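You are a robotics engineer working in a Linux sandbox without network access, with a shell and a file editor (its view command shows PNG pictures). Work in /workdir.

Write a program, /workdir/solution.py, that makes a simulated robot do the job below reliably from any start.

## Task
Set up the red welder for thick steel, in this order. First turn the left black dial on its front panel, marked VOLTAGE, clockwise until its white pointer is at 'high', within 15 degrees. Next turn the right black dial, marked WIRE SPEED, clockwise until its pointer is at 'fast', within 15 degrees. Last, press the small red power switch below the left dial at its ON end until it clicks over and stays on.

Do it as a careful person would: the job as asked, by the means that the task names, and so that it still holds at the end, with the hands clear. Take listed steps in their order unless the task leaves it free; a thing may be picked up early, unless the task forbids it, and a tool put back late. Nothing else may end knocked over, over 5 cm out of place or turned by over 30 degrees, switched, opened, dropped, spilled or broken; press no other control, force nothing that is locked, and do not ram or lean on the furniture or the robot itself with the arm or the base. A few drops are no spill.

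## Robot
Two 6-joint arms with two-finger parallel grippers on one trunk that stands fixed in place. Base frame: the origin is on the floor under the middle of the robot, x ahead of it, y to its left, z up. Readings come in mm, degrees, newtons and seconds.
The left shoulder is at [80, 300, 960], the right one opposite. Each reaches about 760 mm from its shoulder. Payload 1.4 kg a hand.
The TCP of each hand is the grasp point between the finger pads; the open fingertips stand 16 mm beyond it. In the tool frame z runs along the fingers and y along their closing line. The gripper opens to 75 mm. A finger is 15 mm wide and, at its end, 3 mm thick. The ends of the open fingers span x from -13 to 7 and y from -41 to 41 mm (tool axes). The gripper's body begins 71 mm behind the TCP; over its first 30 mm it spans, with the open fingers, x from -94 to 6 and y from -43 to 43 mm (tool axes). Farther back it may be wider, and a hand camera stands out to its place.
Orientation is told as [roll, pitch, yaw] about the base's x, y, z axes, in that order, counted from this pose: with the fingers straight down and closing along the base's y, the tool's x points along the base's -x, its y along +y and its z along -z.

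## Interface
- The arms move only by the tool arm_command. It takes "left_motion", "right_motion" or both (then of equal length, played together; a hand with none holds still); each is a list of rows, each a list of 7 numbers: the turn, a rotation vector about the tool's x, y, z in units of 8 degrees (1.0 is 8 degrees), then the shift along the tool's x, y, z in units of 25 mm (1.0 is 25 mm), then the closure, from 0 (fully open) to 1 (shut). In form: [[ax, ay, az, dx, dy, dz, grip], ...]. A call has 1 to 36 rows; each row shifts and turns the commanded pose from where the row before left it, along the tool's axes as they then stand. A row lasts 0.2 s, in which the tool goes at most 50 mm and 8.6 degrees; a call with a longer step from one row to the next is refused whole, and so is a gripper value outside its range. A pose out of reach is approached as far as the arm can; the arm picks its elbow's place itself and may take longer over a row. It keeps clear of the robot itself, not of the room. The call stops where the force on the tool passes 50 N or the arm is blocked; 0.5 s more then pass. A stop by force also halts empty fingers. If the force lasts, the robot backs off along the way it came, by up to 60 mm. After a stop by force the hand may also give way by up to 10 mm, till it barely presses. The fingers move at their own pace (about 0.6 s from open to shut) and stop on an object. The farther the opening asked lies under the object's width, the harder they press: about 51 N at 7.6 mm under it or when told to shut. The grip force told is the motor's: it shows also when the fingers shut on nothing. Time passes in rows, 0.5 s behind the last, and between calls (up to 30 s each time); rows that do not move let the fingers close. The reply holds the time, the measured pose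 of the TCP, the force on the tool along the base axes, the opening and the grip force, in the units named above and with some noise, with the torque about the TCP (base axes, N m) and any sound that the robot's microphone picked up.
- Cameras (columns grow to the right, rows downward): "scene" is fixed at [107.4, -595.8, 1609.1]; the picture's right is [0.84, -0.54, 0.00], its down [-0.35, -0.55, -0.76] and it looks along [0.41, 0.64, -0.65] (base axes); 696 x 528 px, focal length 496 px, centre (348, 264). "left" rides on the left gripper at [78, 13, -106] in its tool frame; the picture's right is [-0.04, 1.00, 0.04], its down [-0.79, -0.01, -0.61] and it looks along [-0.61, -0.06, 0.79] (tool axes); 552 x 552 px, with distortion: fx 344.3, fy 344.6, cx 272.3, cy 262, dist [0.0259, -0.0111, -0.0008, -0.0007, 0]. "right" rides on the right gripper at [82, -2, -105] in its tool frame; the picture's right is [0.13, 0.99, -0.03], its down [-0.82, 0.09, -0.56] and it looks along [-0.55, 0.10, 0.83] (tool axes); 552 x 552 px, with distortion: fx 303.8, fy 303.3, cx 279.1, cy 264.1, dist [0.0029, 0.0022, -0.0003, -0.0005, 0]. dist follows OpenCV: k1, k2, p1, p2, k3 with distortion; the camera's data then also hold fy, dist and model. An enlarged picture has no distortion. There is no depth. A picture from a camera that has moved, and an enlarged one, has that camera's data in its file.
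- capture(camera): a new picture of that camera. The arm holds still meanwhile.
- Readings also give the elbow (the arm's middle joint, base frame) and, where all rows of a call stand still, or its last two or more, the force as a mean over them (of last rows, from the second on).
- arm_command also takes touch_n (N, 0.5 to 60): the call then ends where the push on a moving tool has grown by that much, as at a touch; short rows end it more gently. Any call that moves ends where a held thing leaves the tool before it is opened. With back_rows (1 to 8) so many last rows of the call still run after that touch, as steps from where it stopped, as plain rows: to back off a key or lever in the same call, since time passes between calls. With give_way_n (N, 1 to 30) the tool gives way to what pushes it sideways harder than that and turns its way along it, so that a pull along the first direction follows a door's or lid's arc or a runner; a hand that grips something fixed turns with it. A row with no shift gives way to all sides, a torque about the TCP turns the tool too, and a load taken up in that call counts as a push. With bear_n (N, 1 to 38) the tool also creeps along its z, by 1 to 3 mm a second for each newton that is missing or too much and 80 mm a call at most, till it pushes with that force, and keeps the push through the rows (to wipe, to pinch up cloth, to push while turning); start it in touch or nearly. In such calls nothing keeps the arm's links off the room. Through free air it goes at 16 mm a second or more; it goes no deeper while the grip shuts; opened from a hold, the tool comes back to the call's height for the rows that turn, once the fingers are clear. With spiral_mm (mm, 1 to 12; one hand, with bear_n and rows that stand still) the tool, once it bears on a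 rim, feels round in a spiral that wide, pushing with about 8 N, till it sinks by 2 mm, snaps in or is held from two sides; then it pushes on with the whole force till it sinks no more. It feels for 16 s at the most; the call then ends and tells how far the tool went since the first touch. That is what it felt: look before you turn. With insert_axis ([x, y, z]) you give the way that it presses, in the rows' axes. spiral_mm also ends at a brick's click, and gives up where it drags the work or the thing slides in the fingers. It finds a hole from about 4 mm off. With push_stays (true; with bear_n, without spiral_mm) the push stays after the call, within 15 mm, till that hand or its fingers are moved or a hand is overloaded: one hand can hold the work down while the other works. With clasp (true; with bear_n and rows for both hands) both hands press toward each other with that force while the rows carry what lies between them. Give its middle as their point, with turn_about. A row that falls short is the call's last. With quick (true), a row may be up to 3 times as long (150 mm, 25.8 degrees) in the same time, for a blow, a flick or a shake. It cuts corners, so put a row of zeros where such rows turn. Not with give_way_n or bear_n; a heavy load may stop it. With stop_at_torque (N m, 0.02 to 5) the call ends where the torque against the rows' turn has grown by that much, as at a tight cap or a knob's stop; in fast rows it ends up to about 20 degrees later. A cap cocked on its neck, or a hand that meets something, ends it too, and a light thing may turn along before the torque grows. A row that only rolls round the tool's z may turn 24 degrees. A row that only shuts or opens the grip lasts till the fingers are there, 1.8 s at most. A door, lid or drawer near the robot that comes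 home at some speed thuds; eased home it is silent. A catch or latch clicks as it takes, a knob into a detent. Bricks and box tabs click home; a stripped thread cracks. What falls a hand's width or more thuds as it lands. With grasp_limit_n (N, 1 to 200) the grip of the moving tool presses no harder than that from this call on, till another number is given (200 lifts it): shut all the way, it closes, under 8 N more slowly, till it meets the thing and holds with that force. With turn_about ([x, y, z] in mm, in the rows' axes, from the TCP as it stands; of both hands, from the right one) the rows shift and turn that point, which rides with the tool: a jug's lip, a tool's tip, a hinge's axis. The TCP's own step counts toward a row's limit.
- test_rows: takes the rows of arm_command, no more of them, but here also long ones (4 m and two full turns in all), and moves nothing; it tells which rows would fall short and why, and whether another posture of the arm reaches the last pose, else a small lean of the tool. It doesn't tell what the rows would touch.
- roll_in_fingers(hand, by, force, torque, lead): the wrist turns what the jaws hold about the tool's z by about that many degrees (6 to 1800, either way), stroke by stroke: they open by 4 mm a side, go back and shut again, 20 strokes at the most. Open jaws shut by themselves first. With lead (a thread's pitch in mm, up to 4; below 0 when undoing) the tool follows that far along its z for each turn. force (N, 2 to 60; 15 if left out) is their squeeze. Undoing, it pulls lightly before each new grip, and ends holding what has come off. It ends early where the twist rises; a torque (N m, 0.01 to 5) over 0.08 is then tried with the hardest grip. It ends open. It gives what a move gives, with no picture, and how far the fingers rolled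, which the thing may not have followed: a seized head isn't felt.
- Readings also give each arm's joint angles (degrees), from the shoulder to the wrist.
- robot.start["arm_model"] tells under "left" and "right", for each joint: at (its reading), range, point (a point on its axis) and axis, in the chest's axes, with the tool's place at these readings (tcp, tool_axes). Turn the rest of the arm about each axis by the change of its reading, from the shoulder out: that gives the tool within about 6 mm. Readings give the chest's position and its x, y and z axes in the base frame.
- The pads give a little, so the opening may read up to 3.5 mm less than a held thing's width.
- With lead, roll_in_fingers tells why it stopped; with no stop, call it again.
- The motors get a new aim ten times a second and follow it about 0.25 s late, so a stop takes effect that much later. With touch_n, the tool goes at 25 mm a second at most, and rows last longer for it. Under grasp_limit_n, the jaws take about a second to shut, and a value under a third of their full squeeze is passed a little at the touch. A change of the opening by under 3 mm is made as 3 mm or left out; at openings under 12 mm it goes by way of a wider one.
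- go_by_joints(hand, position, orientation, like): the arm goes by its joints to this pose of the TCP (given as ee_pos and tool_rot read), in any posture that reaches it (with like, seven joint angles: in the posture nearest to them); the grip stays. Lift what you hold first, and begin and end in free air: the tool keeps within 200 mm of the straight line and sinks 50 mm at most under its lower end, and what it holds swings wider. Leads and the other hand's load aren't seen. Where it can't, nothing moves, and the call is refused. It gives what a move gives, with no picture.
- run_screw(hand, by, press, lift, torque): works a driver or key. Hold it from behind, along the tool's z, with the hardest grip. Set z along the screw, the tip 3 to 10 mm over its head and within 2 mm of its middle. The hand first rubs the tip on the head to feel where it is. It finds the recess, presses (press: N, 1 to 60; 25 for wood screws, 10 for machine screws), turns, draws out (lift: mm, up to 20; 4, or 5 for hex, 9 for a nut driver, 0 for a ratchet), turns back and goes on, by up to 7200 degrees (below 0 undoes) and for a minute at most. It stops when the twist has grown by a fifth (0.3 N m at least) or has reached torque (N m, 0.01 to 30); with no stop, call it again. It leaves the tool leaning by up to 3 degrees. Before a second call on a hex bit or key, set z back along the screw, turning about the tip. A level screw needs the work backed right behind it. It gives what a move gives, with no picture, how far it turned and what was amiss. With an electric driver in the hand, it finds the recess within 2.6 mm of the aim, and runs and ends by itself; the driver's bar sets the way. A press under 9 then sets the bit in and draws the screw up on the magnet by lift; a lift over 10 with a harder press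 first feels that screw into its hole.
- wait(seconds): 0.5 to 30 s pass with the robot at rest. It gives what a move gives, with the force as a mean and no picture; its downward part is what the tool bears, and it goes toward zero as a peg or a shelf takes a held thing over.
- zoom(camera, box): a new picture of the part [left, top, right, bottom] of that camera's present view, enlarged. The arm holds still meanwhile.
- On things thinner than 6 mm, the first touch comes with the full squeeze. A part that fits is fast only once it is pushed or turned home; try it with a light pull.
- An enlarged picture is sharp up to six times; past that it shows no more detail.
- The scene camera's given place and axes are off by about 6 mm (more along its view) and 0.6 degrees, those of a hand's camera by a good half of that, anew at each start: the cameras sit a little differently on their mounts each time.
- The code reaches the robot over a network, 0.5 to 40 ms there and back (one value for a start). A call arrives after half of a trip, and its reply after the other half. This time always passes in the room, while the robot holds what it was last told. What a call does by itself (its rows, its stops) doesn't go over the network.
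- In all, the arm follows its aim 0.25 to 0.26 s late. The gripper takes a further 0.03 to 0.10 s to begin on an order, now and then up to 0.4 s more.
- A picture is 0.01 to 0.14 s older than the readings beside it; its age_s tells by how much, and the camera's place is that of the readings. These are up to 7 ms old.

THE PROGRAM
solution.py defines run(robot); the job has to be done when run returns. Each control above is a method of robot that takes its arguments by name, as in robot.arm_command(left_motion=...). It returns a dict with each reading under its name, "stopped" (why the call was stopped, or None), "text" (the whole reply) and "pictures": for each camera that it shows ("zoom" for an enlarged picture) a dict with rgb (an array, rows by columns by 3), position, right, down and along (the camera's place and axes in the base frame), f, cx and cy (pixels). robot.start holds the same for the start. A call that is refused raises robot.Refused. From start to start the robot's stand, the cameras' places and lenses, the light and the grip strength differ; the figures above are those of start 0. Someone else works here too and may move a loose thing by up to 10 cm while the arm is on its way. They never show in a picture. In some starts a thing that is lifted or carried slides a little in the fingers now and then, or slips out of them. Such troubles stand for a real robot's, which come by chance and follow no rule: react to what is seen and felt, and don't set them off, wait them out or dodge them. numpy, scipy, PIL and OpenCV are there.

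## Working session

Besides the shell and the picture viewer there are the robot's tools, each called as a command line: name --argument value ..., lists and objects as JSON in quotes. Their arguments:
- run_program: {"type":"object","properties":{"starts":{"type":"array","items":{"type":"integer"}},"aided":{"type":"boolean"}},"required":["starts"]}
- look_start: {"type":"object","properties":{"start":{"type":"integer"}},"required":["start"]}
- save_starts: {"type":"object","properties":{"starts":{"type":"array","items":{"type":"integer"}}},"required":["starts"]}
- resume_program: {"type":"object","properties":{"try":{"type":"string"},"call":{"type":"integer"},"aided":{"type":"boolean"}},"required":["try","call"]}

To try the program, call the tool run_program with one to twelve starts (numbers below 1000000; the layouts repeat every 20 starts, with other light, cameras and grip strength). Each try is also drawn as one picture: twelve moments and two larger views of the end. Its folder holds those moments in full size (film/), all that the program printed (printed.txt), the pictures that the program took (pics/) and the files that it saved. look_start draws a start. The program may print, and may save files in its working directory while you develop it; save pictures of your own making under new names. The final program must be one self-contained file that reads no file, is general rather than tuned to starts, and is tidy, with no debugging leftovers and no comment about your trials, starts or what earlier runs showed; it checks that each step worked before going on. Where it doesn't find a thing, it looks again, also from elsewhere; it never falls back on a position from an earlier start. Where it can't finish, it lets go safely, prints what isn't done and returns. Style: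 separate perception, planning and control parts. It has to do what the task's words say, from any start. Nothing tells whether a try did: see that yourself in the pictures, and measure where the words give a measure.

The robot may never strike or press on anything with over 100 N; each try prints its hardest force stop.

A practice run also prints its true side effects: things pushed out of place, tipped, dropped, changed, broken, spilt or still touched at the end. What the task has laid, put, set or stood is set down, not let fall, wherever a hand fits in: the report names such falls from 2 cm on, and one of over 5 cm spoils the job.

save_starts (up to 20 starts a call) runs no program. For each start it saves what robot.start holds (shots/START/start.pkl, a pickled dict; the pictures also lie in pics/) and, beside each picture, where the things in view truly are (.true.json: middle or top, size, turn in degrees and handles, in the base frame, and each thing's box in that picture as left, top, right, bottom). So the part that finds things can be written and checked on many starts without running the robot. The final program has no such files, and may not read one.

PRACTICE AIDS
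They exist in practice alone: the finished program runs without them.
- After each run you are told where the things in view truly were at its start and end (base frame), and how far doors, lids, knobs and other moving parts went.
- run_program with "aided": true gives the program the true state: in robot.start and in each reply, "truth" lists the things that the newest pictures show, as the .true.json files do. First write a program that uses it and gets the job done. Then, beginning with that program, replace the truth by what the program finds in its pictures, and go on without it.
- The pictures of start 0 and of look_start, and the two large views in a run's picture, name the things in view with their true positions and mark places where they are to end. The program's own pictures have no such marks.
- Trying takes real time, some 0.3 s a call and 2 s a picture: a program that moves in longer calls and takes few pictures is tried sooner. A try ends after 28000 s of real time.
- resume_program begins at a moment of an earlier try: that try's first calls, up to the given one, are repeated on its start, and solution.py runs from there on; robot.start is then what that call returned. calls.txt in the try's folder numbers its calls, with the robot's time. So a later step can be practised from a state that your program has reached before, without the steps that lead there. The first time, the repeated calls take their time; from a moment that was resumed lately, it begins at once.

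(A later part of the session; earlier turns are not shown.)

```bash
cd /workdir && wc -l dev/main.py dev/wrap.py && cat dev/main.py
```

```text
  817 dev/main.py
   55 dev/wrap.py
  872 total
"""Set up the welder: VOLTAGE to 'high', WIRE SPEED to 'fast', then the power switch ON.

The hand cameras find the front panel by its lettering. Every picture of it also calibrates
the arm that took it, so that the fingers go where the controls truly are.

Lengths are in mm, angles in degrees, poses are 4 x 4 matrices. The panel frame lies midway
between the dials, with x to the right, y down and z into the welder.
"""
from collections import namedtuple
from functools import lru_cache
from itertools import product

import cv2
import numpy as np
from scipy.optimize import least_squares
from scipy.spatial.transform import Rotation


class Trouble(Exception):
    """A step could not be done."""


# --------------------------------------------------------------------------------------------
# Geometry
# --------------------------------------------------------------------------------------------

X, Y, Z = np.eye(3)
inv = np.linalg.inv
norm = np.linalg.norm


def unit(v):
    return np.asarray(v, float) / norm(v)


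def pose(axes, origin=(0, 0, 0)):
    m = np.eye(4)
    m[:3, :3], m[:3, 3] = axes, origin
    return m


def shift(offset):
    return pose(np.eye(3), offset)


def turn(rotvec):
    return pose(cv2.Rodrigues(np.radians(np.asarray(rotvec, float)))[0])


def motion(six):
    """The pose given by a rotation vector and a shift."""
    return shift(six[3:]) @ turn(six[:3])


def difference(a, b):
    """The rotation vector and shift, in the axes of a, that lead from pose a to pose b."""
    d = inv(a) @ b
    return np.r_[Rotation.from_matrix(d[:3, :3]).as_rotvec(degrees=True), d[:3, 3]]


def apply(m, points):
    return np.asarray(points, float) @ m[:3, :3].T + m[:3, 3]


def wrap(angle):
    return (angle + 180) % 360 - 180


# --------------------------------------------------------------------------------------------
# The hand and the welder's front panel (at its nominal size; the true size is measured)
# --------------------------------------------------------------------------------------------

FINGERS_DOWN = pose(np.diag([-1, 1, -1]))
FINGERTIP = np.array([0, 0, 16])                       # in the tool frame
TIP_CORNERS = np.array([[5.5, 0, 16], [-5, 0, 16]])
PAD = np.array([-3, 0, 8])                             # middle of the pads near their ends
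PALM, PALM_RADIUS = np.array([-44, 0, -85]), 50
CAMERA_RADIUS = 20

FACING_ROBOT = pose([[0, 0, 1], [-1, 0, 0], [0, -1, 0]])    # panel axes in the base frame
FACING_PANEL = turn(90 * Z)                                 # tool axes in the panel frame

Word = namedtuple("Word", "text x y width height")
WORDS = [Word(*w) for w in (
    ("Braco", -63.5, -76.0, 54.4, 14.8), ("mizza", -7.7, -76.5, 52.4, 16.0),
    ("MIG", 49.3, -75.3, 26.4, 16.4), ("140", 80.2, -75.3, 24.8, 17.6),
    ("medium", -54.8, -32.4, 31.2, 8.0), ("medium", 55.2, -32.4, 31.2, 7.6),
    ("low", -91.1, 0.0, 16.0, 9.2), ("high", -18.8, 0.1, 16.0, 9.6),
    ("slow", 23.6, 16.0, 21.6, 9.2), ("fast", 86.4, 16.0, 19.6, 9.2),
    ("VOLTAGE", -55.4, 42.2, 62.4, 10.4), ("WIRE", 35.8, 42.4, 27.6, 8.0),
    ("SPEED", 70.5, 42.3, 35.6, 8.0), ("ON", -60.0, 67.1, 14.0, 7.6),
    ("OFF", -59.5, 123.6, 20.8, 6.8), ("POWER", -9.8, 112.2, 28.8, 5.6),
    ("230 V", 45.9, 89.9, 24.4, 7.2), ("wire", 29.7, 100.3, 16.8, 8.0),
    ("0.8 mm", 79.4, 100.4, 30.4, 7.6), ("EARTH", -59.7, 157.3, 32.0, 7.2),
    ("TORCH", 50.1, 151.2, 32.8, 7.2),
)]
PRINT_CORNER, PRINT_SIZE = np.array([-106, -94]), np.array([212, 300])
RULE = ((-98, -61), (98, -59))                         # the line under the maker's name
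CASE_HALF_WIDTH = 115

Dial = namedtuple("Dial", "name centre mark")
DIALS = [Dial("VOLTAGE", (-54.8, 0), "high"), Dial("WIRE SPEED", (55.2, 0), "fast")]
DIAL_RADIUS, DIAL_HEIGHT = 17, 24

ROCKER_PIVOT = np.array([-59.8, 95.3, -2.5])
ROCKER_ON_END = np.array([-59.8, 85.5, -13])           # while the switch is off


# --------------------------------------------------------------------------------------------
# Perception
# --------------------------------------------------------------------------------------------

Match = namedtuple("Match", "word pixel coarseness")
Sighting = namedtuple("Sighting", "view panel matches")     # panel: its pose in the camera


class View:
    """A picture together with its camera."""

    def __init__(self, picture):
        self.rgb = np.asarray(picture["rgb"], np.float32)
        self.grey = self.rgb @ np.float32([0.15, 0.7, 0.15])
        self.size = np.array(self.grey.shape[::-1])
        self.focal = np.array([picture["f"], picture.get("fy", picture["f"])])
        self.centre = np.array([picture["cx"], picture["cy"]]) - 0.5
        self.dist = picture.get("dist", np.zeros(5))
        axes = np.column_stack([picture[k] for k in ("right", "down", "along")])
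        self.pose = pose(Rotation.from_matrix(axes).as_matrix(), picture["position"])

    def project(self, frame, points):
        """Pixels of points that are given in a frame with this pose in the camera."""
        p = apply(frame, points)
        x, y = (np.clip(p[..., i] / np.maximum(p[..., 2], 1e-3), -2, 2) for i in (0, 1))
        k1, k2, p1, p2, k3 = self.dist
        r2 = np.minimum(x * x + y * y, 2.5)
        gain = 1 + r2 * (k1 + r2 * (k2 + r2 * k3))
        u = x * gain + 2 * p1 * x * y + p2 * (r2 + 2 * x * x)
        v = y * gain + 2 * p2 * x * y + p1 * (r2 + 2 * y * y)
        return np.stack([u, v], -1) * self.focal + self.centre

    def shows(self, frame, points):
        pixels = self.project(frame, points)
        return bool(np.all((pixels >= 1) & (pixels <= self.size - 2)))

    def sample(self, image, frame, grid):
        pixels = self.project(frame, grid).astype(np.float32)
        return cv2.remap(image, pixels, None, cv2.INTER_LINEAR)

    def flatten(self, image, frame, shape, step):
        """The frame's xy plane round its origin, seen squarely at step mm per pixel."""
        x, y = np.meshgrid(*(step * (np.arange(n) - (n - 1) / 2) for n in shape[::-1]))
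        return self.sample(image, frame, np.stack([x, y, 0 * x], -1))


def blur(image, sigma):
    return cv2.GaussianBlur(image, (0, 0), sigma)


def ink(grey, stroke):
    """How much each pixel looks like part of a light line thinner than stroke pixels."""
    light = np.log(blur(grey, 0.6) + 20)
    ridges = cv2.morphologyEx(light, cv2.MORPH_TOPHAT, np.ones((stroke, stroke), np.uint8))
    return np.clip(ridges - 0.08, 0, 0.6)


@lru_cache(maxsize=None)
def lettering(word, step):
    """The word drawn at its size, with step mm per pixel."""
    sheet = np.zeros((200, 700), np.uint8)
    cv2.putText(sheet, word.text, (10, 120), cv2.FONT_HERSHEY_SIMPLEX, 3, 255, 9, cv2.LINE_AA)
    x, y, w, h = cv2.boundingRect((sheet > 100).astype(np.uint8))
    size = round(word.width / step), round(word.height / step)
    return cv2.resize(sheet[y:y + h, x:x + w] / np.float32(255), size,
                      interpolation=cv2.INTER_AREA)


@lru_cache(maxsize=None)
def sketch(step):
    """All the panel's printing, blurred, with step mm per pixel."""
    fine = 0.5
    sheet = np.zeros((PRINT_SIZE[::-1] / fine).astype(int), np.float32)
    for word in WORDS:
        drawn = lettering(word, fine)
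        corner = np.array([word.x - word.width / 2, word.y - word.height / 2])
        x, y = np.rint((corner - PRINT_CORNER) / fine).astype(int)
        sheet[y:y + drawn.shape[0], x:x + drawn.shape[1]] = drawn
    (x0, y0), (x1, y1) = ((RULE - PRINT_CORNER) / fine).astype(int)
    sheet[y0:y1, x0:x1] = 1
    return blur(cv2.resize(sheet, None, fx=fine / step, fy=fine / step,
                           interpolation=cv2.INTER_AREA), 1)


def best_fit(image, template):
    """The best correlation of the template, and its offset from the image's middle."""
    scores = cv2.matchTemplate(image, template, cv2.TM_CCOEFF_NORMED)
    _, score, _, (x, y) = cv2.minMaxLoc(scores)
    rows, columns = scores.shape
    if not (0 < x < columns - 1 and 0 < y < rows - 1):
        return 0.0, np.zeros(3)
    dx, dy = ((a - c) / (2 * (a - 2 * b + c) - 1e-9)
              for a, b, c in (scores[y, x - 1:x + 2], scores[y - 1:y + 2, x]))
    return score, np.array([x + dx - (columns - 1) / 2, y + dy - (rows - 1) / 2, 0])


def match_word(view, panel, word, reach):
    """Where the word shows, within reach mm of the place that the panel's pose gives it."""
    step = 0.4
    frame = panel @ shift([word.x, word.y, 0])
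    corners = [[i * word.width / 2, j * word.height / 2, 0] for i in (-1, 1) for j in (-1, 1)]
    if not view.shows(frame, corners):
        return None
    top_left, bottom_left, top_right, _ = view.project(frame, corners)
    mm_per_pixel = np.array([word.width / norm(top_right - top_left),
                             word.height / norm(bottom_left - top_left)])
    if mm_per_pixel.max() > 4:
        return None
    sigma = 0.6 * np.hypot(mm_per_pixel, 1) / step
    template = cv2.GaussianBlur(np.pad(lettering(word, step), 6), (0, 0), sigma[0],
                                sigmaY=sigma[1])
    patch = view.flatten(view.grey, frame, np.add(template.shape, 2 * int(reach / step)), step)
    score, offset = best_fit(blur(patch, 0.6 / step), template)
    if score < 0.6:
        return None
    return Match(word, view.project(frame, offset * step), mm_per_pixel.mean())


def fit_panel(view, panel, matches, tolerance):
    """The panel's pose that explains the matches best, and the misfit of each."""
    points = [[m.word.x, m.word.y, 0] for m in matches]
    pixels = np.array([m.pixel for m in matches])
    weights = np.array([[4 * m.coarseness / np.hypot(1, m.coarseness)] for m in matches])

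    def misfit(change):
        return (view.project(panel @ motion(change), points) - pixels) * weights

    change = least_squares(lambda c: np.r_[misfit(c).ravel(), c[:3] / 6], np.zeros(6),
                           loss="cauchy", f_scale=tolerance).x
    return panel @ motion(change), norm(misfit(change), axis=1)


def lock_on(view, panel):
    """Refine a rough pose of the panel word by word; None unless enough words agree."""
    for reach, tolerance in ((12, 8), (5, 3), (2.5, 1)):
        matches = [m for m in (match_word(view, panel, w, reach) for w in WORDS) if m]
        if len(matches) < 4:
            return None
        panel, misfits = fit_panel(view, panel, matches, tolerance)
    matches = [m for m, misfit in zip(matches, misfits) if misfit < 2]
    return Sighting(view, panel, matches) if len(matches) >= 7 else None


def search_panel(view):
    """Find the upright panel anywhere in the picture."""
    step = 4
    marks = ink(view.grey, int(view.focal[0] / 45) | 1)
    ray = np.r_[(view.size * [0.5, 0.35] - view.centre) / view.focal, 1]
    print_middle = np.r_[PRINT_CORNER + PRINT_SIZE / 2, 0]
    guesses = []
    for distance in np.geomspace(170, 850, 29):
        soft = blur(marks, step * view.focal[0] / distance)
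        n = int(min(distance * view.size[0] / view.focal[0], 900) / step) + 50
        grain = np.float32(0.02 * (np.indices((n, n)).sum(0) % 2))    # blank areas score low
        place = inv(view.pose) @ shift(apply(view.pose, ray * distance))
        for yaw, roll in product((-20, -10, 0, 10, 20), (-5, 0, 5)):
            plane = place @ turn(yaw * Z) @ turn(roll * X) @ FACING_ROBOT
            flat = view.flatten(soft, plane, (n, n), step) + grain
            score, offset = best_fit(flat, sketch(step))
            guesses.append((score, plane @ shift(offset * step - print_middle)))
    for _, guess in sorted(guesses, key=lambda g: -g[0])[:10]:
        sighting = lock_on(view, guess)
        if sighting and len(sighting.matches) >= 10:
            return sighting
    return None


def mark_angle(dial):
    """The direction of the dial's wanted setting, clockwise from straight up."""
    word = next(w for w in WORDS if w.text == dial.mark)
    return np.degrees(np.arctan2(word.x - dial.centre[0], dial.centre[1] - word.y))


def pointer_angle(sighting, dial):
    """The direction of the white line on the dial's face, or None if it isn't clear."""
    view = sighting.view
    face = sighting.panel @ shift([*dial.centre, -DIAL_HEIGHT])
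    angles = np.radians(np.arange(360))[:, None]
    outward = np.stack([np.sin(angles), -np.cos(angles), 0 * angles], -1)
    spokes = outward * DIAL_RADIUS * np.linspace(0.35, 0.85, 12)[:, None]
    beside = 3.5 * np.cross(Z, outward)
    on, left, right = (np.log(view.sample(view.grey, face, spokes + d) + 20)
                       for d in (0, -beside, beside))
    contrast = np.percentile(on - np.maximum(left, right), 25, axis=1)
    best = int(contrast.argmax())
    if contrast[best] < 0.25 or not view.shows(face, spokes[best] * 1.2):
        return None
    near = np.arange(best - 20, best + 21)
    light = np.exp(on[near % 360, 5:]).mean(1)
    return wrap(np.average(near, weights=np.maximum(light - (light.min() + light.max()) / 2, 0)))


class Calibration:
    """One arm's joint offsets and camera mount, and the panel's pose and size, from pictures."""

    OFFSET_SPREAD = np.array([0.7, 0.7, 0.7, 2.5, 2.5, 2.5])
    MOUNT_SPREAD = np.array([0.3, 0.3, 0.3, 3, 3, 4])

    def __init__(self, kinematics, mount):
        self.kinematics = kinematics
        self.given_mount = self.mount = mount
        self.offsets = np.zeros(6)
        self.panel = None
        self.scale = 1.0
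        self.records = []

    def true_pose(self, read, joints, offsets=None):
        """Where the tool truly is at these readings."""
        forward = self.kinematics.forward
        offsets = self.offsets if offsets is None else offsets
        return forward(joints + offsets) @ inv(forward(joints)) @ read

    def expected_panel(self, read, joints):
        """The panel's pose in the camera at these readings, at the panel's nominal size."""
        panel = inv(self.true_pose(read, joints) @ self.mount) @ self.panel
        return pose(panel[:3, :3], panel[:3, 3] / self.scale)

    def seen_tool(self, sighting):
        """The tool's pose in the panel frame, as this one picture tells it."""
        panel = sighting.panel
        return inv(self.mount @ pose(panel[:3, :3], panel[:3, 3] * self.scale))

    def add(self, read, joints, sighting):
        self.records.append((read, joints, sighting.panel))
        rough = self.true_pose(read, joints) @ inv(self.seen_tool(sighting))

        def unpack(x):
            return x[:6], self.given_mount @ motion(x[6:12]), rough @ motion(x[12:18]), x[18]

        def misfit(x):
            offsets, mount, panel, scale = unpack(x)
            lean = np.degrees(panel[2, [0, 2]])
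            terms = [offsets / self.OFFSET_SPREAD, x[6:12] / self.MOUNT_SPREAD, lean / 0.2,
                     [(scale - 1) / 0.08]]
            for tool, angles, seen in self.records:
                camera = self.true_pose(tool, angles, offsets) @ mount
                error = difference(panel, camera @ pose(seen[:3, :3], seen[:3, 3] * scale))
< truncated lines 350-471 >
...      self.calibration = calibration

    def joints(self, target):
        """The joint readings at which the tool is truly at the target."""
        return self.kinematics.inverse(self.calibration.panel @ target) - self.calibration.offsets

    def strain(self, target):
        """Zero for an easy pose; it grows toward the ends of reach and beside the welder."""
        joints = self.joints(target)
        bend = self.kinematics.elbow_bend(joints) + min(0, self.calibration.offsets[2])
        margin = self.kinematics.margin(joints)
        camera, palm = (target @ self.calibration.mount)[:3, 3], apply(target, PALM)
        if bend < 11 or margin < 10 or camera[2] > -CAMERA_RADIUS - DIAL_HEIGHT - 10:
            return np.inf
        width = max(abs(camera[0]) + CAMERA_RADIUS, abs(palm[0]) + PALM_RADIUS)
        overhang = max(0, width - CASE_HALF_WIDTH * self.calibration.scale - 20)
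        return (max(0, 45 - bend) / 17) ** 2 + max(0, 20 - margin) / 10 + overhang / 20

    def viewpoint(self, x, y, distance, yaw, dip, roll):
        """A pose for looking at the panel, drawn back as far as reach demands, or None."""
        aim = turn(yaw * Y) @ turn(-dip * X) @ FACING_PANEL @ turn(roll * Z)
        for extra in range(0, 141, 20):
            target = shift([x, y, -distance - extra]) @ aim
            joints = self.joints(target)
            if self.kinematics.elbow_bend(joints) > 30 and self.kinematics.margin(joints) > 10:
                return target
        return None

    def stroke(self, dial, angle):
        """The best grip and clockwise sweep toward turning the dial by the angle, or None."""
        scale = self.calibration.scale
        face = shift(scale * np.array([*dial.centre, -DIAL_HEIGHT])) @ FACING_PANEL
        rolls = np.arange(-110, 111, 5)
        options = []
        for depth, lean in product((0.62 * DIAL_HEIGHT * scale, 12, 9), range(-40, 16, 5)):
            grip = turn(lean * Y) @ shift(-PAD)
            grip = shift((depth - apply(grip, TIP_CORNERS)[:, 2].max()) * Z) @ grip
            strains = [self.strain(face @ turn(roll * Z) @ grip) for roll in rolls]
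            weakness = ((lean + 5) / 18) ** 2 + max(0, 13.5 - depth) ** 2 / 4
            for strokes in (1, 2, 3, 4, 6):
                sweep = angle / strokes
                n = int(np.ceil(abs(sweep) / 5)) + 1
                for i in range(len(rolls) - n + 1):
                    middle = rolls[i:i + n].mean()
                    cost = strokes + weakness + max(strains[i:i + n]) + abs(middle) / 80
                    if np.isfinite(cost):
                        options.append(Stroke(cost, face, grip, middle - sweep / 2, sweep))
        return min(options, key=lambda s: s.cost, default=None)

    def press(self):
        """The best pose with the shut fingertips on the rocker's ON end, or None."""
        spot = shift(self.calibration.scale * ROCKER_ON_END)
        options = []
        for yaw, dip, roll in product(range(-30, 31, 10), range(-15, 21, 5), range(-90, 91, 15)):
            touch = (spot @ turn(yaw * Y) @ turn(-dip * X) @ FACING_PANEL @ turn(roll * Z)
                     @ shift(-FINGERTIP))
            cost = (max(self.strain(backed_off(touch, d)) for d in (-15, 40))
                    + (yaw / 15) ** 2 + ((dip - 12) / 15) ** 2 + abs(roll) / 80)
            if np.isfinite(cost):
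                options.append(Press(cost, touch))
        return min(options, key=lambda p: p.cost, default=None)


# --------------------------------------------------------------------------------------------
# Control
# --------------------------------------------------------------------------------------------

OPEN, SHUT = 0.0, 1.0
STANDOFF = 45
GOOD_ENOUGH, ALLOWED = 6, 15


class Arm:
    """Moves one hand, and keeps track of where it is against the panel."""

    def __init__(self, robot, hand):
        self.robot, self.hand = robot, hand
        self.side = 1 if hand == "left" else -1
        self.reply = robot.start
        self.command = self.read_pose()
        self.grip = OPEN
        self.kinematics = Kinematics(robot.start, hand)
        mount = inv(self.command) @ View(robot.start["pictures"][hand]).pose
        self.calibration = Calibration(self.kinematics, mount)
        self.planner = Planner(self.kinematics, self.calibration)
        self.correction = np.zeros(3)      # what the latest picture adds to the calibration
        self.surveyed = False

    def reading(self, name):
        return np.array(self.reply[f"{self.hand}_{name}"])

    def read_pose(self):
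        axes = Rotation.from_euler("xyz", self.reading("tool_rot"), degrees=True).as_matrix()
        return pose(axes, self.reading("ee_pos")) @ FINGERS_DOWN

    def readings(self):
        return self.read_pose(), self.reading("joint angles")[Kinematics.JOINTS]

    def where(self):
        """The tool's true pose in the panel frame."""
        tool = self.calibration.true_pose(*self.readings())
        return shift(self.correction) @ inv(self.calibration.panel) @ tool

    def command_for(self, target):
        return self.kinematics.forward(self.planner.joints(shift(-self.correction) @ target))

    def follow(self, path, **options):
        """Command these poses in turn; False if the arm was stopped or fell short."""
        for i in range(0, len(path), 36):
            rows = []
            for step in path[i:i + 36]:
                change = difference(self.command, step) / np.repeat([8, 25], 3)
                rows.append([*change.tolist(), self.grip])
                self.command = step
            self.reply = self.robot.arm_command(**{f"{self.hand}_motion": rows}, **options)
            if self.reply["stopped"] or "out of reach" in self.reply["text"]:
                self.command = self.read_pose()
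                return False
        return True

    def set_grip(self, grip):
        self.grip = grip
        self.follow([self.command] * 3)

    def travel(self, command):
        """Go through free air to a pose in the base frame."""
        if not self.follow(joint_path(self.kinematics, self.command, command)):
            if self.reply["stopped"]:
                raise Trouble(f"the {self.hand} arm was stopped: {self.reply['stopped']}")

    def go(self, target):
        """Go through free air to a pose in the panel frame."""
        self.travel(self.command_for(target))

    def slide(self, target, mm=8, **options):
        """Go straight to a pose in the panel frame, making up for the arm's present lag."""
        lag = self.command @ inv(self.read_pose())
        return self.follow(straight_path(self.command, lag @ self.command_for(target), mm),
                           **options)

    def settle(self, target, tolerance=1.2):
        """Close in on a pose in the panel frame; gives the distance that is left."""
        for _ in range(7):
            moved = self.slide(target)
            error = norm(apply(self.where(), FINGERTIP) - apply(target, FINGERTIP))
            if error < tolerance or not moved:
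                break
        return error

    def relax(self):
        """Stop pushing on what the hand touches."""
        self.follow(straight_path(self.command, self.read_pose(), 8))

    def rise(self):
        """Lift the hand straight up from where it starts, till its camera looks ahead."""
        if not self.follow(rising_path(self.kinematics, self.command)) and self.reply["stopped"]:
            raise Trouble(f"the {self.hand} arm was stopped: {self.reply['stopped']}")

    def withdraw(self):
        """Draw the fingers straight back until they are clear of the controls."""
        here = self.where()
        missing = apply(here, FINGERTIP)[2] + DIAL_HEIGHT + STANDOFF - 10
        if missing > 0:
            goal = self.command_for(backed_off(here, missing))
            self.follow(straight_path(self.command, goal, 8))

    def park(self):
        self.withdraw()
        self.grip = OPEN
        self.go(backed_off(self.where(), 90))
        self.travel(raised_pose([330, self.side * 300, RAISED_HEIGHT]))

    def look(self):
        """Take a picture and learn from it; gives the panel as sighted, or None."""
        view = View(self.robot.capture(camera=self.hand)["pictures"][self.hand])
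        sighting = None
        if self.calibration.panel is not None:
            sighting = lock_on(view, self.calibration.expected_panel(*self.readings()))
        sighting = sighting or search_panel(view)
        if sighting:
            self.calibration.add(*self.readings(), sighting)
            self.correction = np.zeros(3)
            if norm(sighting.panel[:3, 3]) < 280:
                seen = self.calibration.seen_tool(sighting)
                self.correction = seen[:3, 3] - self.where()[:3, 3]
        return sighting


class Job:
    """The steps of the task, each checked by sight before the next begins."""

    def __init__(self, robot):
        self.arms = [Arm(robot, "left"), Arm(robot, "right")]
        self.active = None

    def find_welder(self):
        for arm in self.arms:
            arm.rise()
        for arm in self.arms:
            if self.spot(arm):
                self.employ(arm)
                for other in self.arms:
                    other.calibration.panel = arm.calibration.panel
                    other.calibration.scale = arm.calibration.scale
                return
        raise Trouble("the welder's panel was not found")

    @staticmethod
    def spot(arm):
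        """Look round from afar until the panel is in view."""
        home = arm.command
        for lookout in lookout_poses(arm.side):
            arm.travel(lookout)
            if arm.look():
                return True
        arm.travel(home)
        return False

    @staticmethod
    def survey(arm):
        """Calibrate the arm by looking at the panel with the wrist in various postures."""
        side = arm.side
        for x, y, distance, yaw, dip, roll in (
                (-40, -30, 230, 18, 22, 0), (0, -20, 190, -5, 15, 55), (-20, -20, 150, 25, 5, 50),
                (0, -20, 150, 20, 25, -55), (-20, 0, 120, -5, 0, -50), (-20, 10, 100, 5, 5, 0)):
            target = arm.planner.viewpoint(side * x, y, distance, side * yaw, dip, side * roll)
            if target is not None:
                arm.go(target)
                arm.look()
        if len(arm.calibration.records) < 5:
            raise Trouble(f"the {arm.hand} camera does not see the panel well enough")
        arm.surveyed = True

    def employ(self, arm):
        """Let this arm, calibrated, be the one that works at the panel."""
        if self.active not in (None, arm):
            self.active.park()
        self.active = arm
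        if not arm.surveyed:
            if not arm.calibration.records and not self.spot(arm):
                raise Trouble(f"the {arm.hand} camera does not find the panel")
            self.survey(arm)

    def choose_arm(self, plan):
        """Employ the arm whose plan is the easiest, favouring the one already at work."""
        plans = [(plan(arm.planner), arm) for arm in self.arms]
        costs = [(p.cost + 0.5 * (arm is not self.active), arm) for p, arm in plans if p]
        if not costs:
            raise Trouble("it is out of both arms' reach")
        self.employ(min(costs, key=lambda c: c[0])[1])
        return self.active

    def missing_turn(self, dial):
        """How far clockwise the dial has still to go, seen from here or from elsewhere."""
        arm = self.active
        x = dial.centre[0] / 2
        for viewpoint in (None, (x, 0, 120, 10 * arm.side, 15, 0), (x, -30, 170, 0, 25, 0),
                          (x, -20, 140, 20 * arm.side, 5, -30 * arm.side)):
            if viewpoint:
                target = arm.planner.viewpoint(*viewpoint)
                if target is None:
                    continue
                arm.go(target)
            sighting = arm.look()
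            angle = pointer_angle(sighting, dial) if sighting else None
            if angle is not None:
                return mark_angle(dial) - angle
        raise Trouble(f"the pointer of {dial.name} cannot be seen")

    def set_dial(self, dial):
        missing = self.missing_turn(dial)
        if abs(missing) > GOOD_ENOUGH:
            self.choose_arm(lambda planner: planner.stroke(dial, missing))
        for _ in range(10):
            if abs(missing) <= GOOD_ENOUGH:
                return
            stroke = self.active.planner.stroke(dial, missing)
            if stroke is None:
                break
            self.turn_dial(stroke)
            missing = self.missing_turn(dial)
        if abs(missing) > ALLOWED - 4:
            raise Trouble(f"{dial.name} is still {missing:.0f} degrees from '{dial.mark}'")

    def turn_dial(self, stroke):
        """Grip the dial, turn it about its own axis, let go and draw back."""
        arm = self.active

        def at(roll):
            return stroke.face @ turn(roll * Z) @ stroke.grip

        def roll_now():
            return difference(stroke.face, arm.where() @ inv(stroke.grip))[2]

        def roll_on(first, last):
            rolls = np.linspace(first, last, int(abs(last - first) / 5) + 2)
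            path = [arm.command_for(at(roll)) for roll in rolls]
            return arm.follow(straight_path(arm.command, path[0], 8) + path[1:],
                              stop_at_torque=0.8)

        arm.go(backed_off(at(stroke.start), STANDOFF))
        arm.look()
        arm.slide(backed_off(at(stroke.start), 10))
        if arm.settle(at(stroke.start)) < 4:
            arm.set_grip(SHUT)
            if abs(arm.reading("opening") - 2 * DIAL_RADIUS * arm.calibration.scale) < 7:
                gripped, end = roll_now(), stroke.start + stroke.sweep
                if roll_on(stroke.start, end):
                    lag = stroke.sweep - (roll_now() - gripped)
                    if abs(lag) > 2:
                        roll_on(end, end + np.clip(lag, -6, 6))
                arm.relax()
            arm.set_grip(OPEN)
        arm.withdraw()

    def switch_on(self):
        arm = self.choose_arm(Planner.press)
        touch = arm.planner.press().touch
        arm.grip = SHUT
        arm.go(backed_off(touch, 90))
        arm.look()
        arm.go(backed_off(touch, 40))
        arm.look()
        arm.settle(backed_off(touch, 18))
        arm.look()
        arm.settle(backed_off(touch, 6))
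        for depth in range(8):
            arm.follow([shift(arm.calibration.panel[:3, 2] * 2) @ arm.command])
            if "click" in arm.reply["text"]:
                break
        arm.robot.capture(camera=arm.hand)
        arm.withdraw()
        arm.look()
        arm.go(backed_off(touch, 90))
        arm.look()

    def let_go(self):
        if self.active:
            self.active.park()


def run(robot):
    job = Job(robot)
    try:
        job.find_welder()
        for dial in DIALS:
            job.set_dial(dial)
        job.switch_on()
    except Trouble as trouble:
        print("Not done:", trouble)
    job.let_go()
```

```bash
cd /workdir && cat dev/wrap.py && ls runs/006_start0 runs/006_start0/pics
```

```text
# ---- development wrapper
import pickle, sys, time, traceback
_run = run
_LINES = []; _PICS = []; _ARMS = {}
np.set_printoptions(precision=1, suppress=True, linewidth=250)
def _log(*a): _LINES.append(' '.join(str(x) for x in a))
def _truth(r):
    return {x['name'].split()[0][:4]: x['now'] for x in r.get('truth', []) or [] if x['name'] in ('voltage dial', 'wire speed dial', 'welder power switch')}
class _Robot:
    def __init__(s, r): s.r = r; s.start = r.start; s.Refused = r.Refused; s.n = 0
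    def __getattr__(s, name):
        f = getattr(s.r, name)
        def g(**kw):
            r = f(**kw); s.n += 1
            who = '/'.join(x.name for x in traceback.extract_stack()[-5:-1] if x.name not in ('follow', 'run', '_look'))
            if name == 'arm_command':
                h = 'left' if 'left_motion' in kw else 'right'; a = _ARMS[h]; a.reply = r
                tip = apply(a.where(), FINGERTIP) / a.calibration.scale if a.calibration.panel is not None else None
                extra = {k: v for k, v in r.items() if not k.startswith(('left_', 'right_', 'chest')) and k not in ('t', 'text', 'pictures', 'truth') and 'allow' not in k and v is not None}
                _log(s.n, r['t'], who, h[0], 'tip', tip, 'lag', a.command[:3, 3] - r[h + '_ee_pos'], '%.1f' % difference(a.read_pose(), a.command)[2], 'F', r[h + '_contact_force'], 'Mx', r[h + '_wrist_torque'][0], 'op', r[h + '_opening'], r[h + '_gripper_force'], 'el', r[h + '_joint angles'][3], extra or '')
                _PICS.append(dict(kind='move', n=s.n, hand=h, who=who, rows=kw[h + '_motion'], cmd=a.command, reply={k: v for k, v in r.items() if k != 'pictures'}))
            elif name in ('capture', 'zoom'):
                s.truth = _truth(r)
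            else: _log(s.n, name, r['text'][:200])
            return r
        return g
_init = Arm.__init__
def _i(s, robot, hand): _init(s, robot, hand); _ARMS[hand] = s
Arm.__init__ = _i
_olook = Arm.look
def _look(s, *a, **k):
    t = time.process_time(); r = _olook(s, *a, **k); c = s.calibration
    f = lambda v: None if v is None else round(float(v), 1)
    _log(s.robot.n, ' LOOK', s.hand[0], r and len(r.matches), 's %.3f' % c.scale, 'dq', c.offsets, 'mnt', c.mount[:3, 3] - c.given_mount[:3, 3], 'corr', s.correction, 'ptr', r and [f(pointer_angle(r, d)) for d in DIALS], r and 'rocker_angle' in globals() and f(rocker_angle(r)), s.robot.truth or '', 'cpu %.1f' % (time.process_time() - t))
    _PICS.append(dict(kind='look', n=s.robot.n, hand=s.hand, panel=r and r.panel, nm=r and len(r.matches), mount=c.mount, scale=c.scale, base=c.panel, offsets=c.offsets, truth=s.robot.truth, readings=s.readings(), opening=s.reading('opening')))
    return r
Arm.look = _look
_ostroke = Planner.stroke
def _stroke(s, dial, angle, *a, **k):
    r = _ostroke(s, dial, angle, *a, **k)
    _log('   PLAN', 'r' if s.kinematics.sense > 0 else 'l', dial.name, '%.1f' % angle, r and 'cost %.2f start %.0f sweep %.0f lean %.0f depth %.1f' % (r.cost, r.start, r.sweep, difference(np.eye(4), r.grip)[1], apply(r.grip, TIP_CORNERS)[:, 2].max()))
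    return r
Planner.stroke = _stroke
_opress = Planner.press
def _press(s, *a, **k):
    r = _opress(s, *a, **k)
    _log('   PLAN press', 'r' if s.kinematics.sense > 0 else 'l', r and ('%.2f' % r.cost, difference(FACING_PANEL, r.touch)[:3]))
    return r
Planner.press = _press
def run(robot):
    try: _run(_Robot(robot))
    finally:
        open('log.txt', 'w').write('\n'.join(_LINES) + '\n'); pickle.dump(_PICS, open('log.pkl', 'wb'))
runs/006_start0:
calls.txt
film
film.png
log.pkl
log.txt
pics
printed.txt
solution.py

runs/006_start0/pics:
000_left.json
000_left.png
000_right.json
000_right.png
000_scene.json
000_scene.png
005_left.json
005_left.png
008_left.json
008_left.png
010_left.json
010_left.png
013_left.json
013_left.png
016_left.json
016_left.png
018_left.json
018_left.png
021_left.json
021_left.png
022_left.json
022_left.png
025_left.json
025_left.png
041_left.json
041_left.png
042_left.json
042_left.png
045_left.json
045_left.png
050_right.json
050_right.png
053_right.json
053_right.png
055_right.json
055_right.png
058_right.json
058_right.png
061_right.json
061_right.png
063_right.json
063_right.png
066_right.json
066_right.png
068_right.json
068_right.png
085_right.json
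085_right.png
092_left.json
092_left.png
094_left.json
094_left.png
097_left.json
097_left.png
103_left.json
103_left.png
105_left.json
105_left.png
107_left.json
107_left.png
```

```bash
cd /workdir && sed -n 345,475p dev/main.py
```

```text
                error = difference(panel, camera @ pose(seen[:3, :3], seen[:3, 3] * scale))
                doubt = max(1, norm(seen[:3, 3]) / 280) ** 2
                terms.append(error / np.repeat([0.2, 1], 3) / doubt)
            return np.concatenate(terms)

        first = np.r_[self.offsets, difference(self.given_mount, self.mount), np.zeros(6),
                      self.scale]
        best = least_squares(misfit, first, loss="soft_l1", f_scale=2.5, x_scale="jac").x
        self.offsets, self.mount, self.panel, self.scale = unpack(best)


# --------------------------------------------------------------------------------------------
# Planning
# --------------------------------------------------------------------------------------------

RAISED_HEIGHT = 1230

Stroke = namedtuple("Stroke", "cost face grip start sweep")
Press = namedtuple("Press", "cost touch")


class Kinematics:
    """The arm as its readings tell it: base yaw, three pitch joints, wrist yaw and roll."""

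    JOINTS = [0, 1, 3, 4, 5, 6]

    def __init__(self, start, hand):
        model = start["arm_model"][hand]
        chest = np.array(start["chest position"])
        self.at, self.limits, points, axes = (
            np.array(model[key])[self.JOINTS] for key in ("at", "range", "point", "axis"))
        self.points, self.axes = points + chest, [unit(a) for a in axes]
        tool_axes = Rotation.from_matrix(np.transpose(model["tool_axes"])).as_matrix()
        self.tool = pose(tool_axes, model["tcp"] + chest)
        along = tool_axes[:, 2]
        wrist = self.points[5] + along * ((self.points[4] - self.points[5]) @ along)
        self.wrist = apply(inv(self.tool), wrist)
        self.links = norm(np.diff([*self.points[1:4], wrist], axis=0), axis=1)
        self.shoulder_radius = norm((self.points[1] - self.points[0])[:2])
        self.sense = np.sign(self.axes[0][2])
        self.zero = self.at - self._angles(self.tool)

    def forward(self, joints):
        m = np.eye(4)
        for axis, point, change in zip(self.axes, self.points, joints - self.at):
            m = m @ shift(point) @ turn(axis * change) @ shift(-point)
        return m @ self.tool

    def inverse(self, tool):
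        """Elbow-up joint angles; the elbow comes out straight if the pose is too far."""
        return self._angles(tool) + self.zero

    def elbow_bend(self, joints):
        return joints[2] - self.zero[2]

    def margin(self, joints):
        """How far the nearest joint is from its end."""
        return min((joints - self.limits[:, 0]).min(), (self.limits[:, 1] - joints).min())

    def _angles(self, tool):
        upper, fore, short = self.links
        wrist = apply(tool, self.wrist) - [*self.points[0][:2], self.points[1][2]]
        out = unit(wrist * [1, 1, 0])
        side = np.array([-out[1], out[0], 0])
        along = tool[:3, 2]
        link = unit(along - side * (along @ side))
        chord = wrist - short * link - self.shoulder_radius * out
        bend = np.arccos(np.clip((chord @ chord - upper**2 - fore**2) / (2 * upper * fore), -1, 1))
        lift = (np.arctan2(chord @ out, chord[2])
                - np.arctan2(fore * np.sin(bend), upper + fore * np.cos(bend)))
        pitch = np.arctan2(link @ out, link[2]) % (2 * np.pi) - lift - bend
        under = link[2] * out - (link @ out) * Z
        roll = np.arctan2(-under @ tool[:3, 1], under @ tool[:3, 0])
        return np.degrees([self.sense * np.arctan2(out[1], out[0]), lift, bend, pitch,
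                           -self.sense * np.arcsin(along @ side), self.sense * roll])


def straight_path(a, b, mm=30, degrees=6):
    change = difference(a, b)
    n = int(max(norm(change[:3]) / degrees, norm(change[3:]) / mm)) + 1
    return [a @ motion(change * (i + 1) / n) for i in range(n)]


def joint_path(kinematics, a, b):
    """Poses from a to b along a straight line in joint space, which stays within reach."""
    first, last = kinematics.inverse(a), kinematics.inverse(b)
    n = len(straight_path(a, b, 25, 5))
    path = [a]
    for joints in np.linspace(first, last, n + 1)[1:]:
        path += straight_path(path[-1], kinematics.forward(joints), 40, 8)
    return path[1:]


def raised_pose(position, yaw=0, dip=35):
    """The fingers point ahead, dip degrees below level; the camera then looks about level."""
    return shift(position) @ turn(yaw * Z) @ turn((dip - 90) * Y) @ FINGERS_DOWN


def rising_path(kinematics, start):
    """Straight up from where the hand hangs, while the fingers swing up and outward."""
    across = unit(np.cross(start[:3, 3] - kinematics.points[0], Z))
    axes = turn(55 * across) @ start
    return straight_path(start, pose(axes[:3, :3], [*start[:2, 3], RAISED_HEIGHT]), 20)


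def lookout_poses(side):
    """Places, well above the bench, from which to look round for the welder."""
    return [raised_pose([x, side * y, z], -side * yaw, dip) for x, y, z, yaw, dip in (
        (360, 190, 1230, 28, 35), (380, 150, 1230, 8, 32), (360, 120, 1230, 45, 32),
        (360, 260, 1230, -15, 35), (360, 190, 1300, 28, 15))]


def backed_off(target, distance):
    """A pose in the panel frame, moved straight away from the panel."""
    return shift(-distance * Z) @ target


class Planner:
    """Chooses tool poses in the panel frame that one arm can take."""

    def __init__(self, kinematics, calibration):
        self.kinematics = kinematics
        self.calibration = calibration

    def joints(self, target):
        """The joint readings at which the tool is truly at the target."""
        return self.kinematics.inverse(self.calibration.panel @ target) - self.calibration.offsets

    def strain(self, target):
        """Zero for an easy pose; it grows toward the ends of reach and beside the welder."""
        joints = self.joints(target)
```

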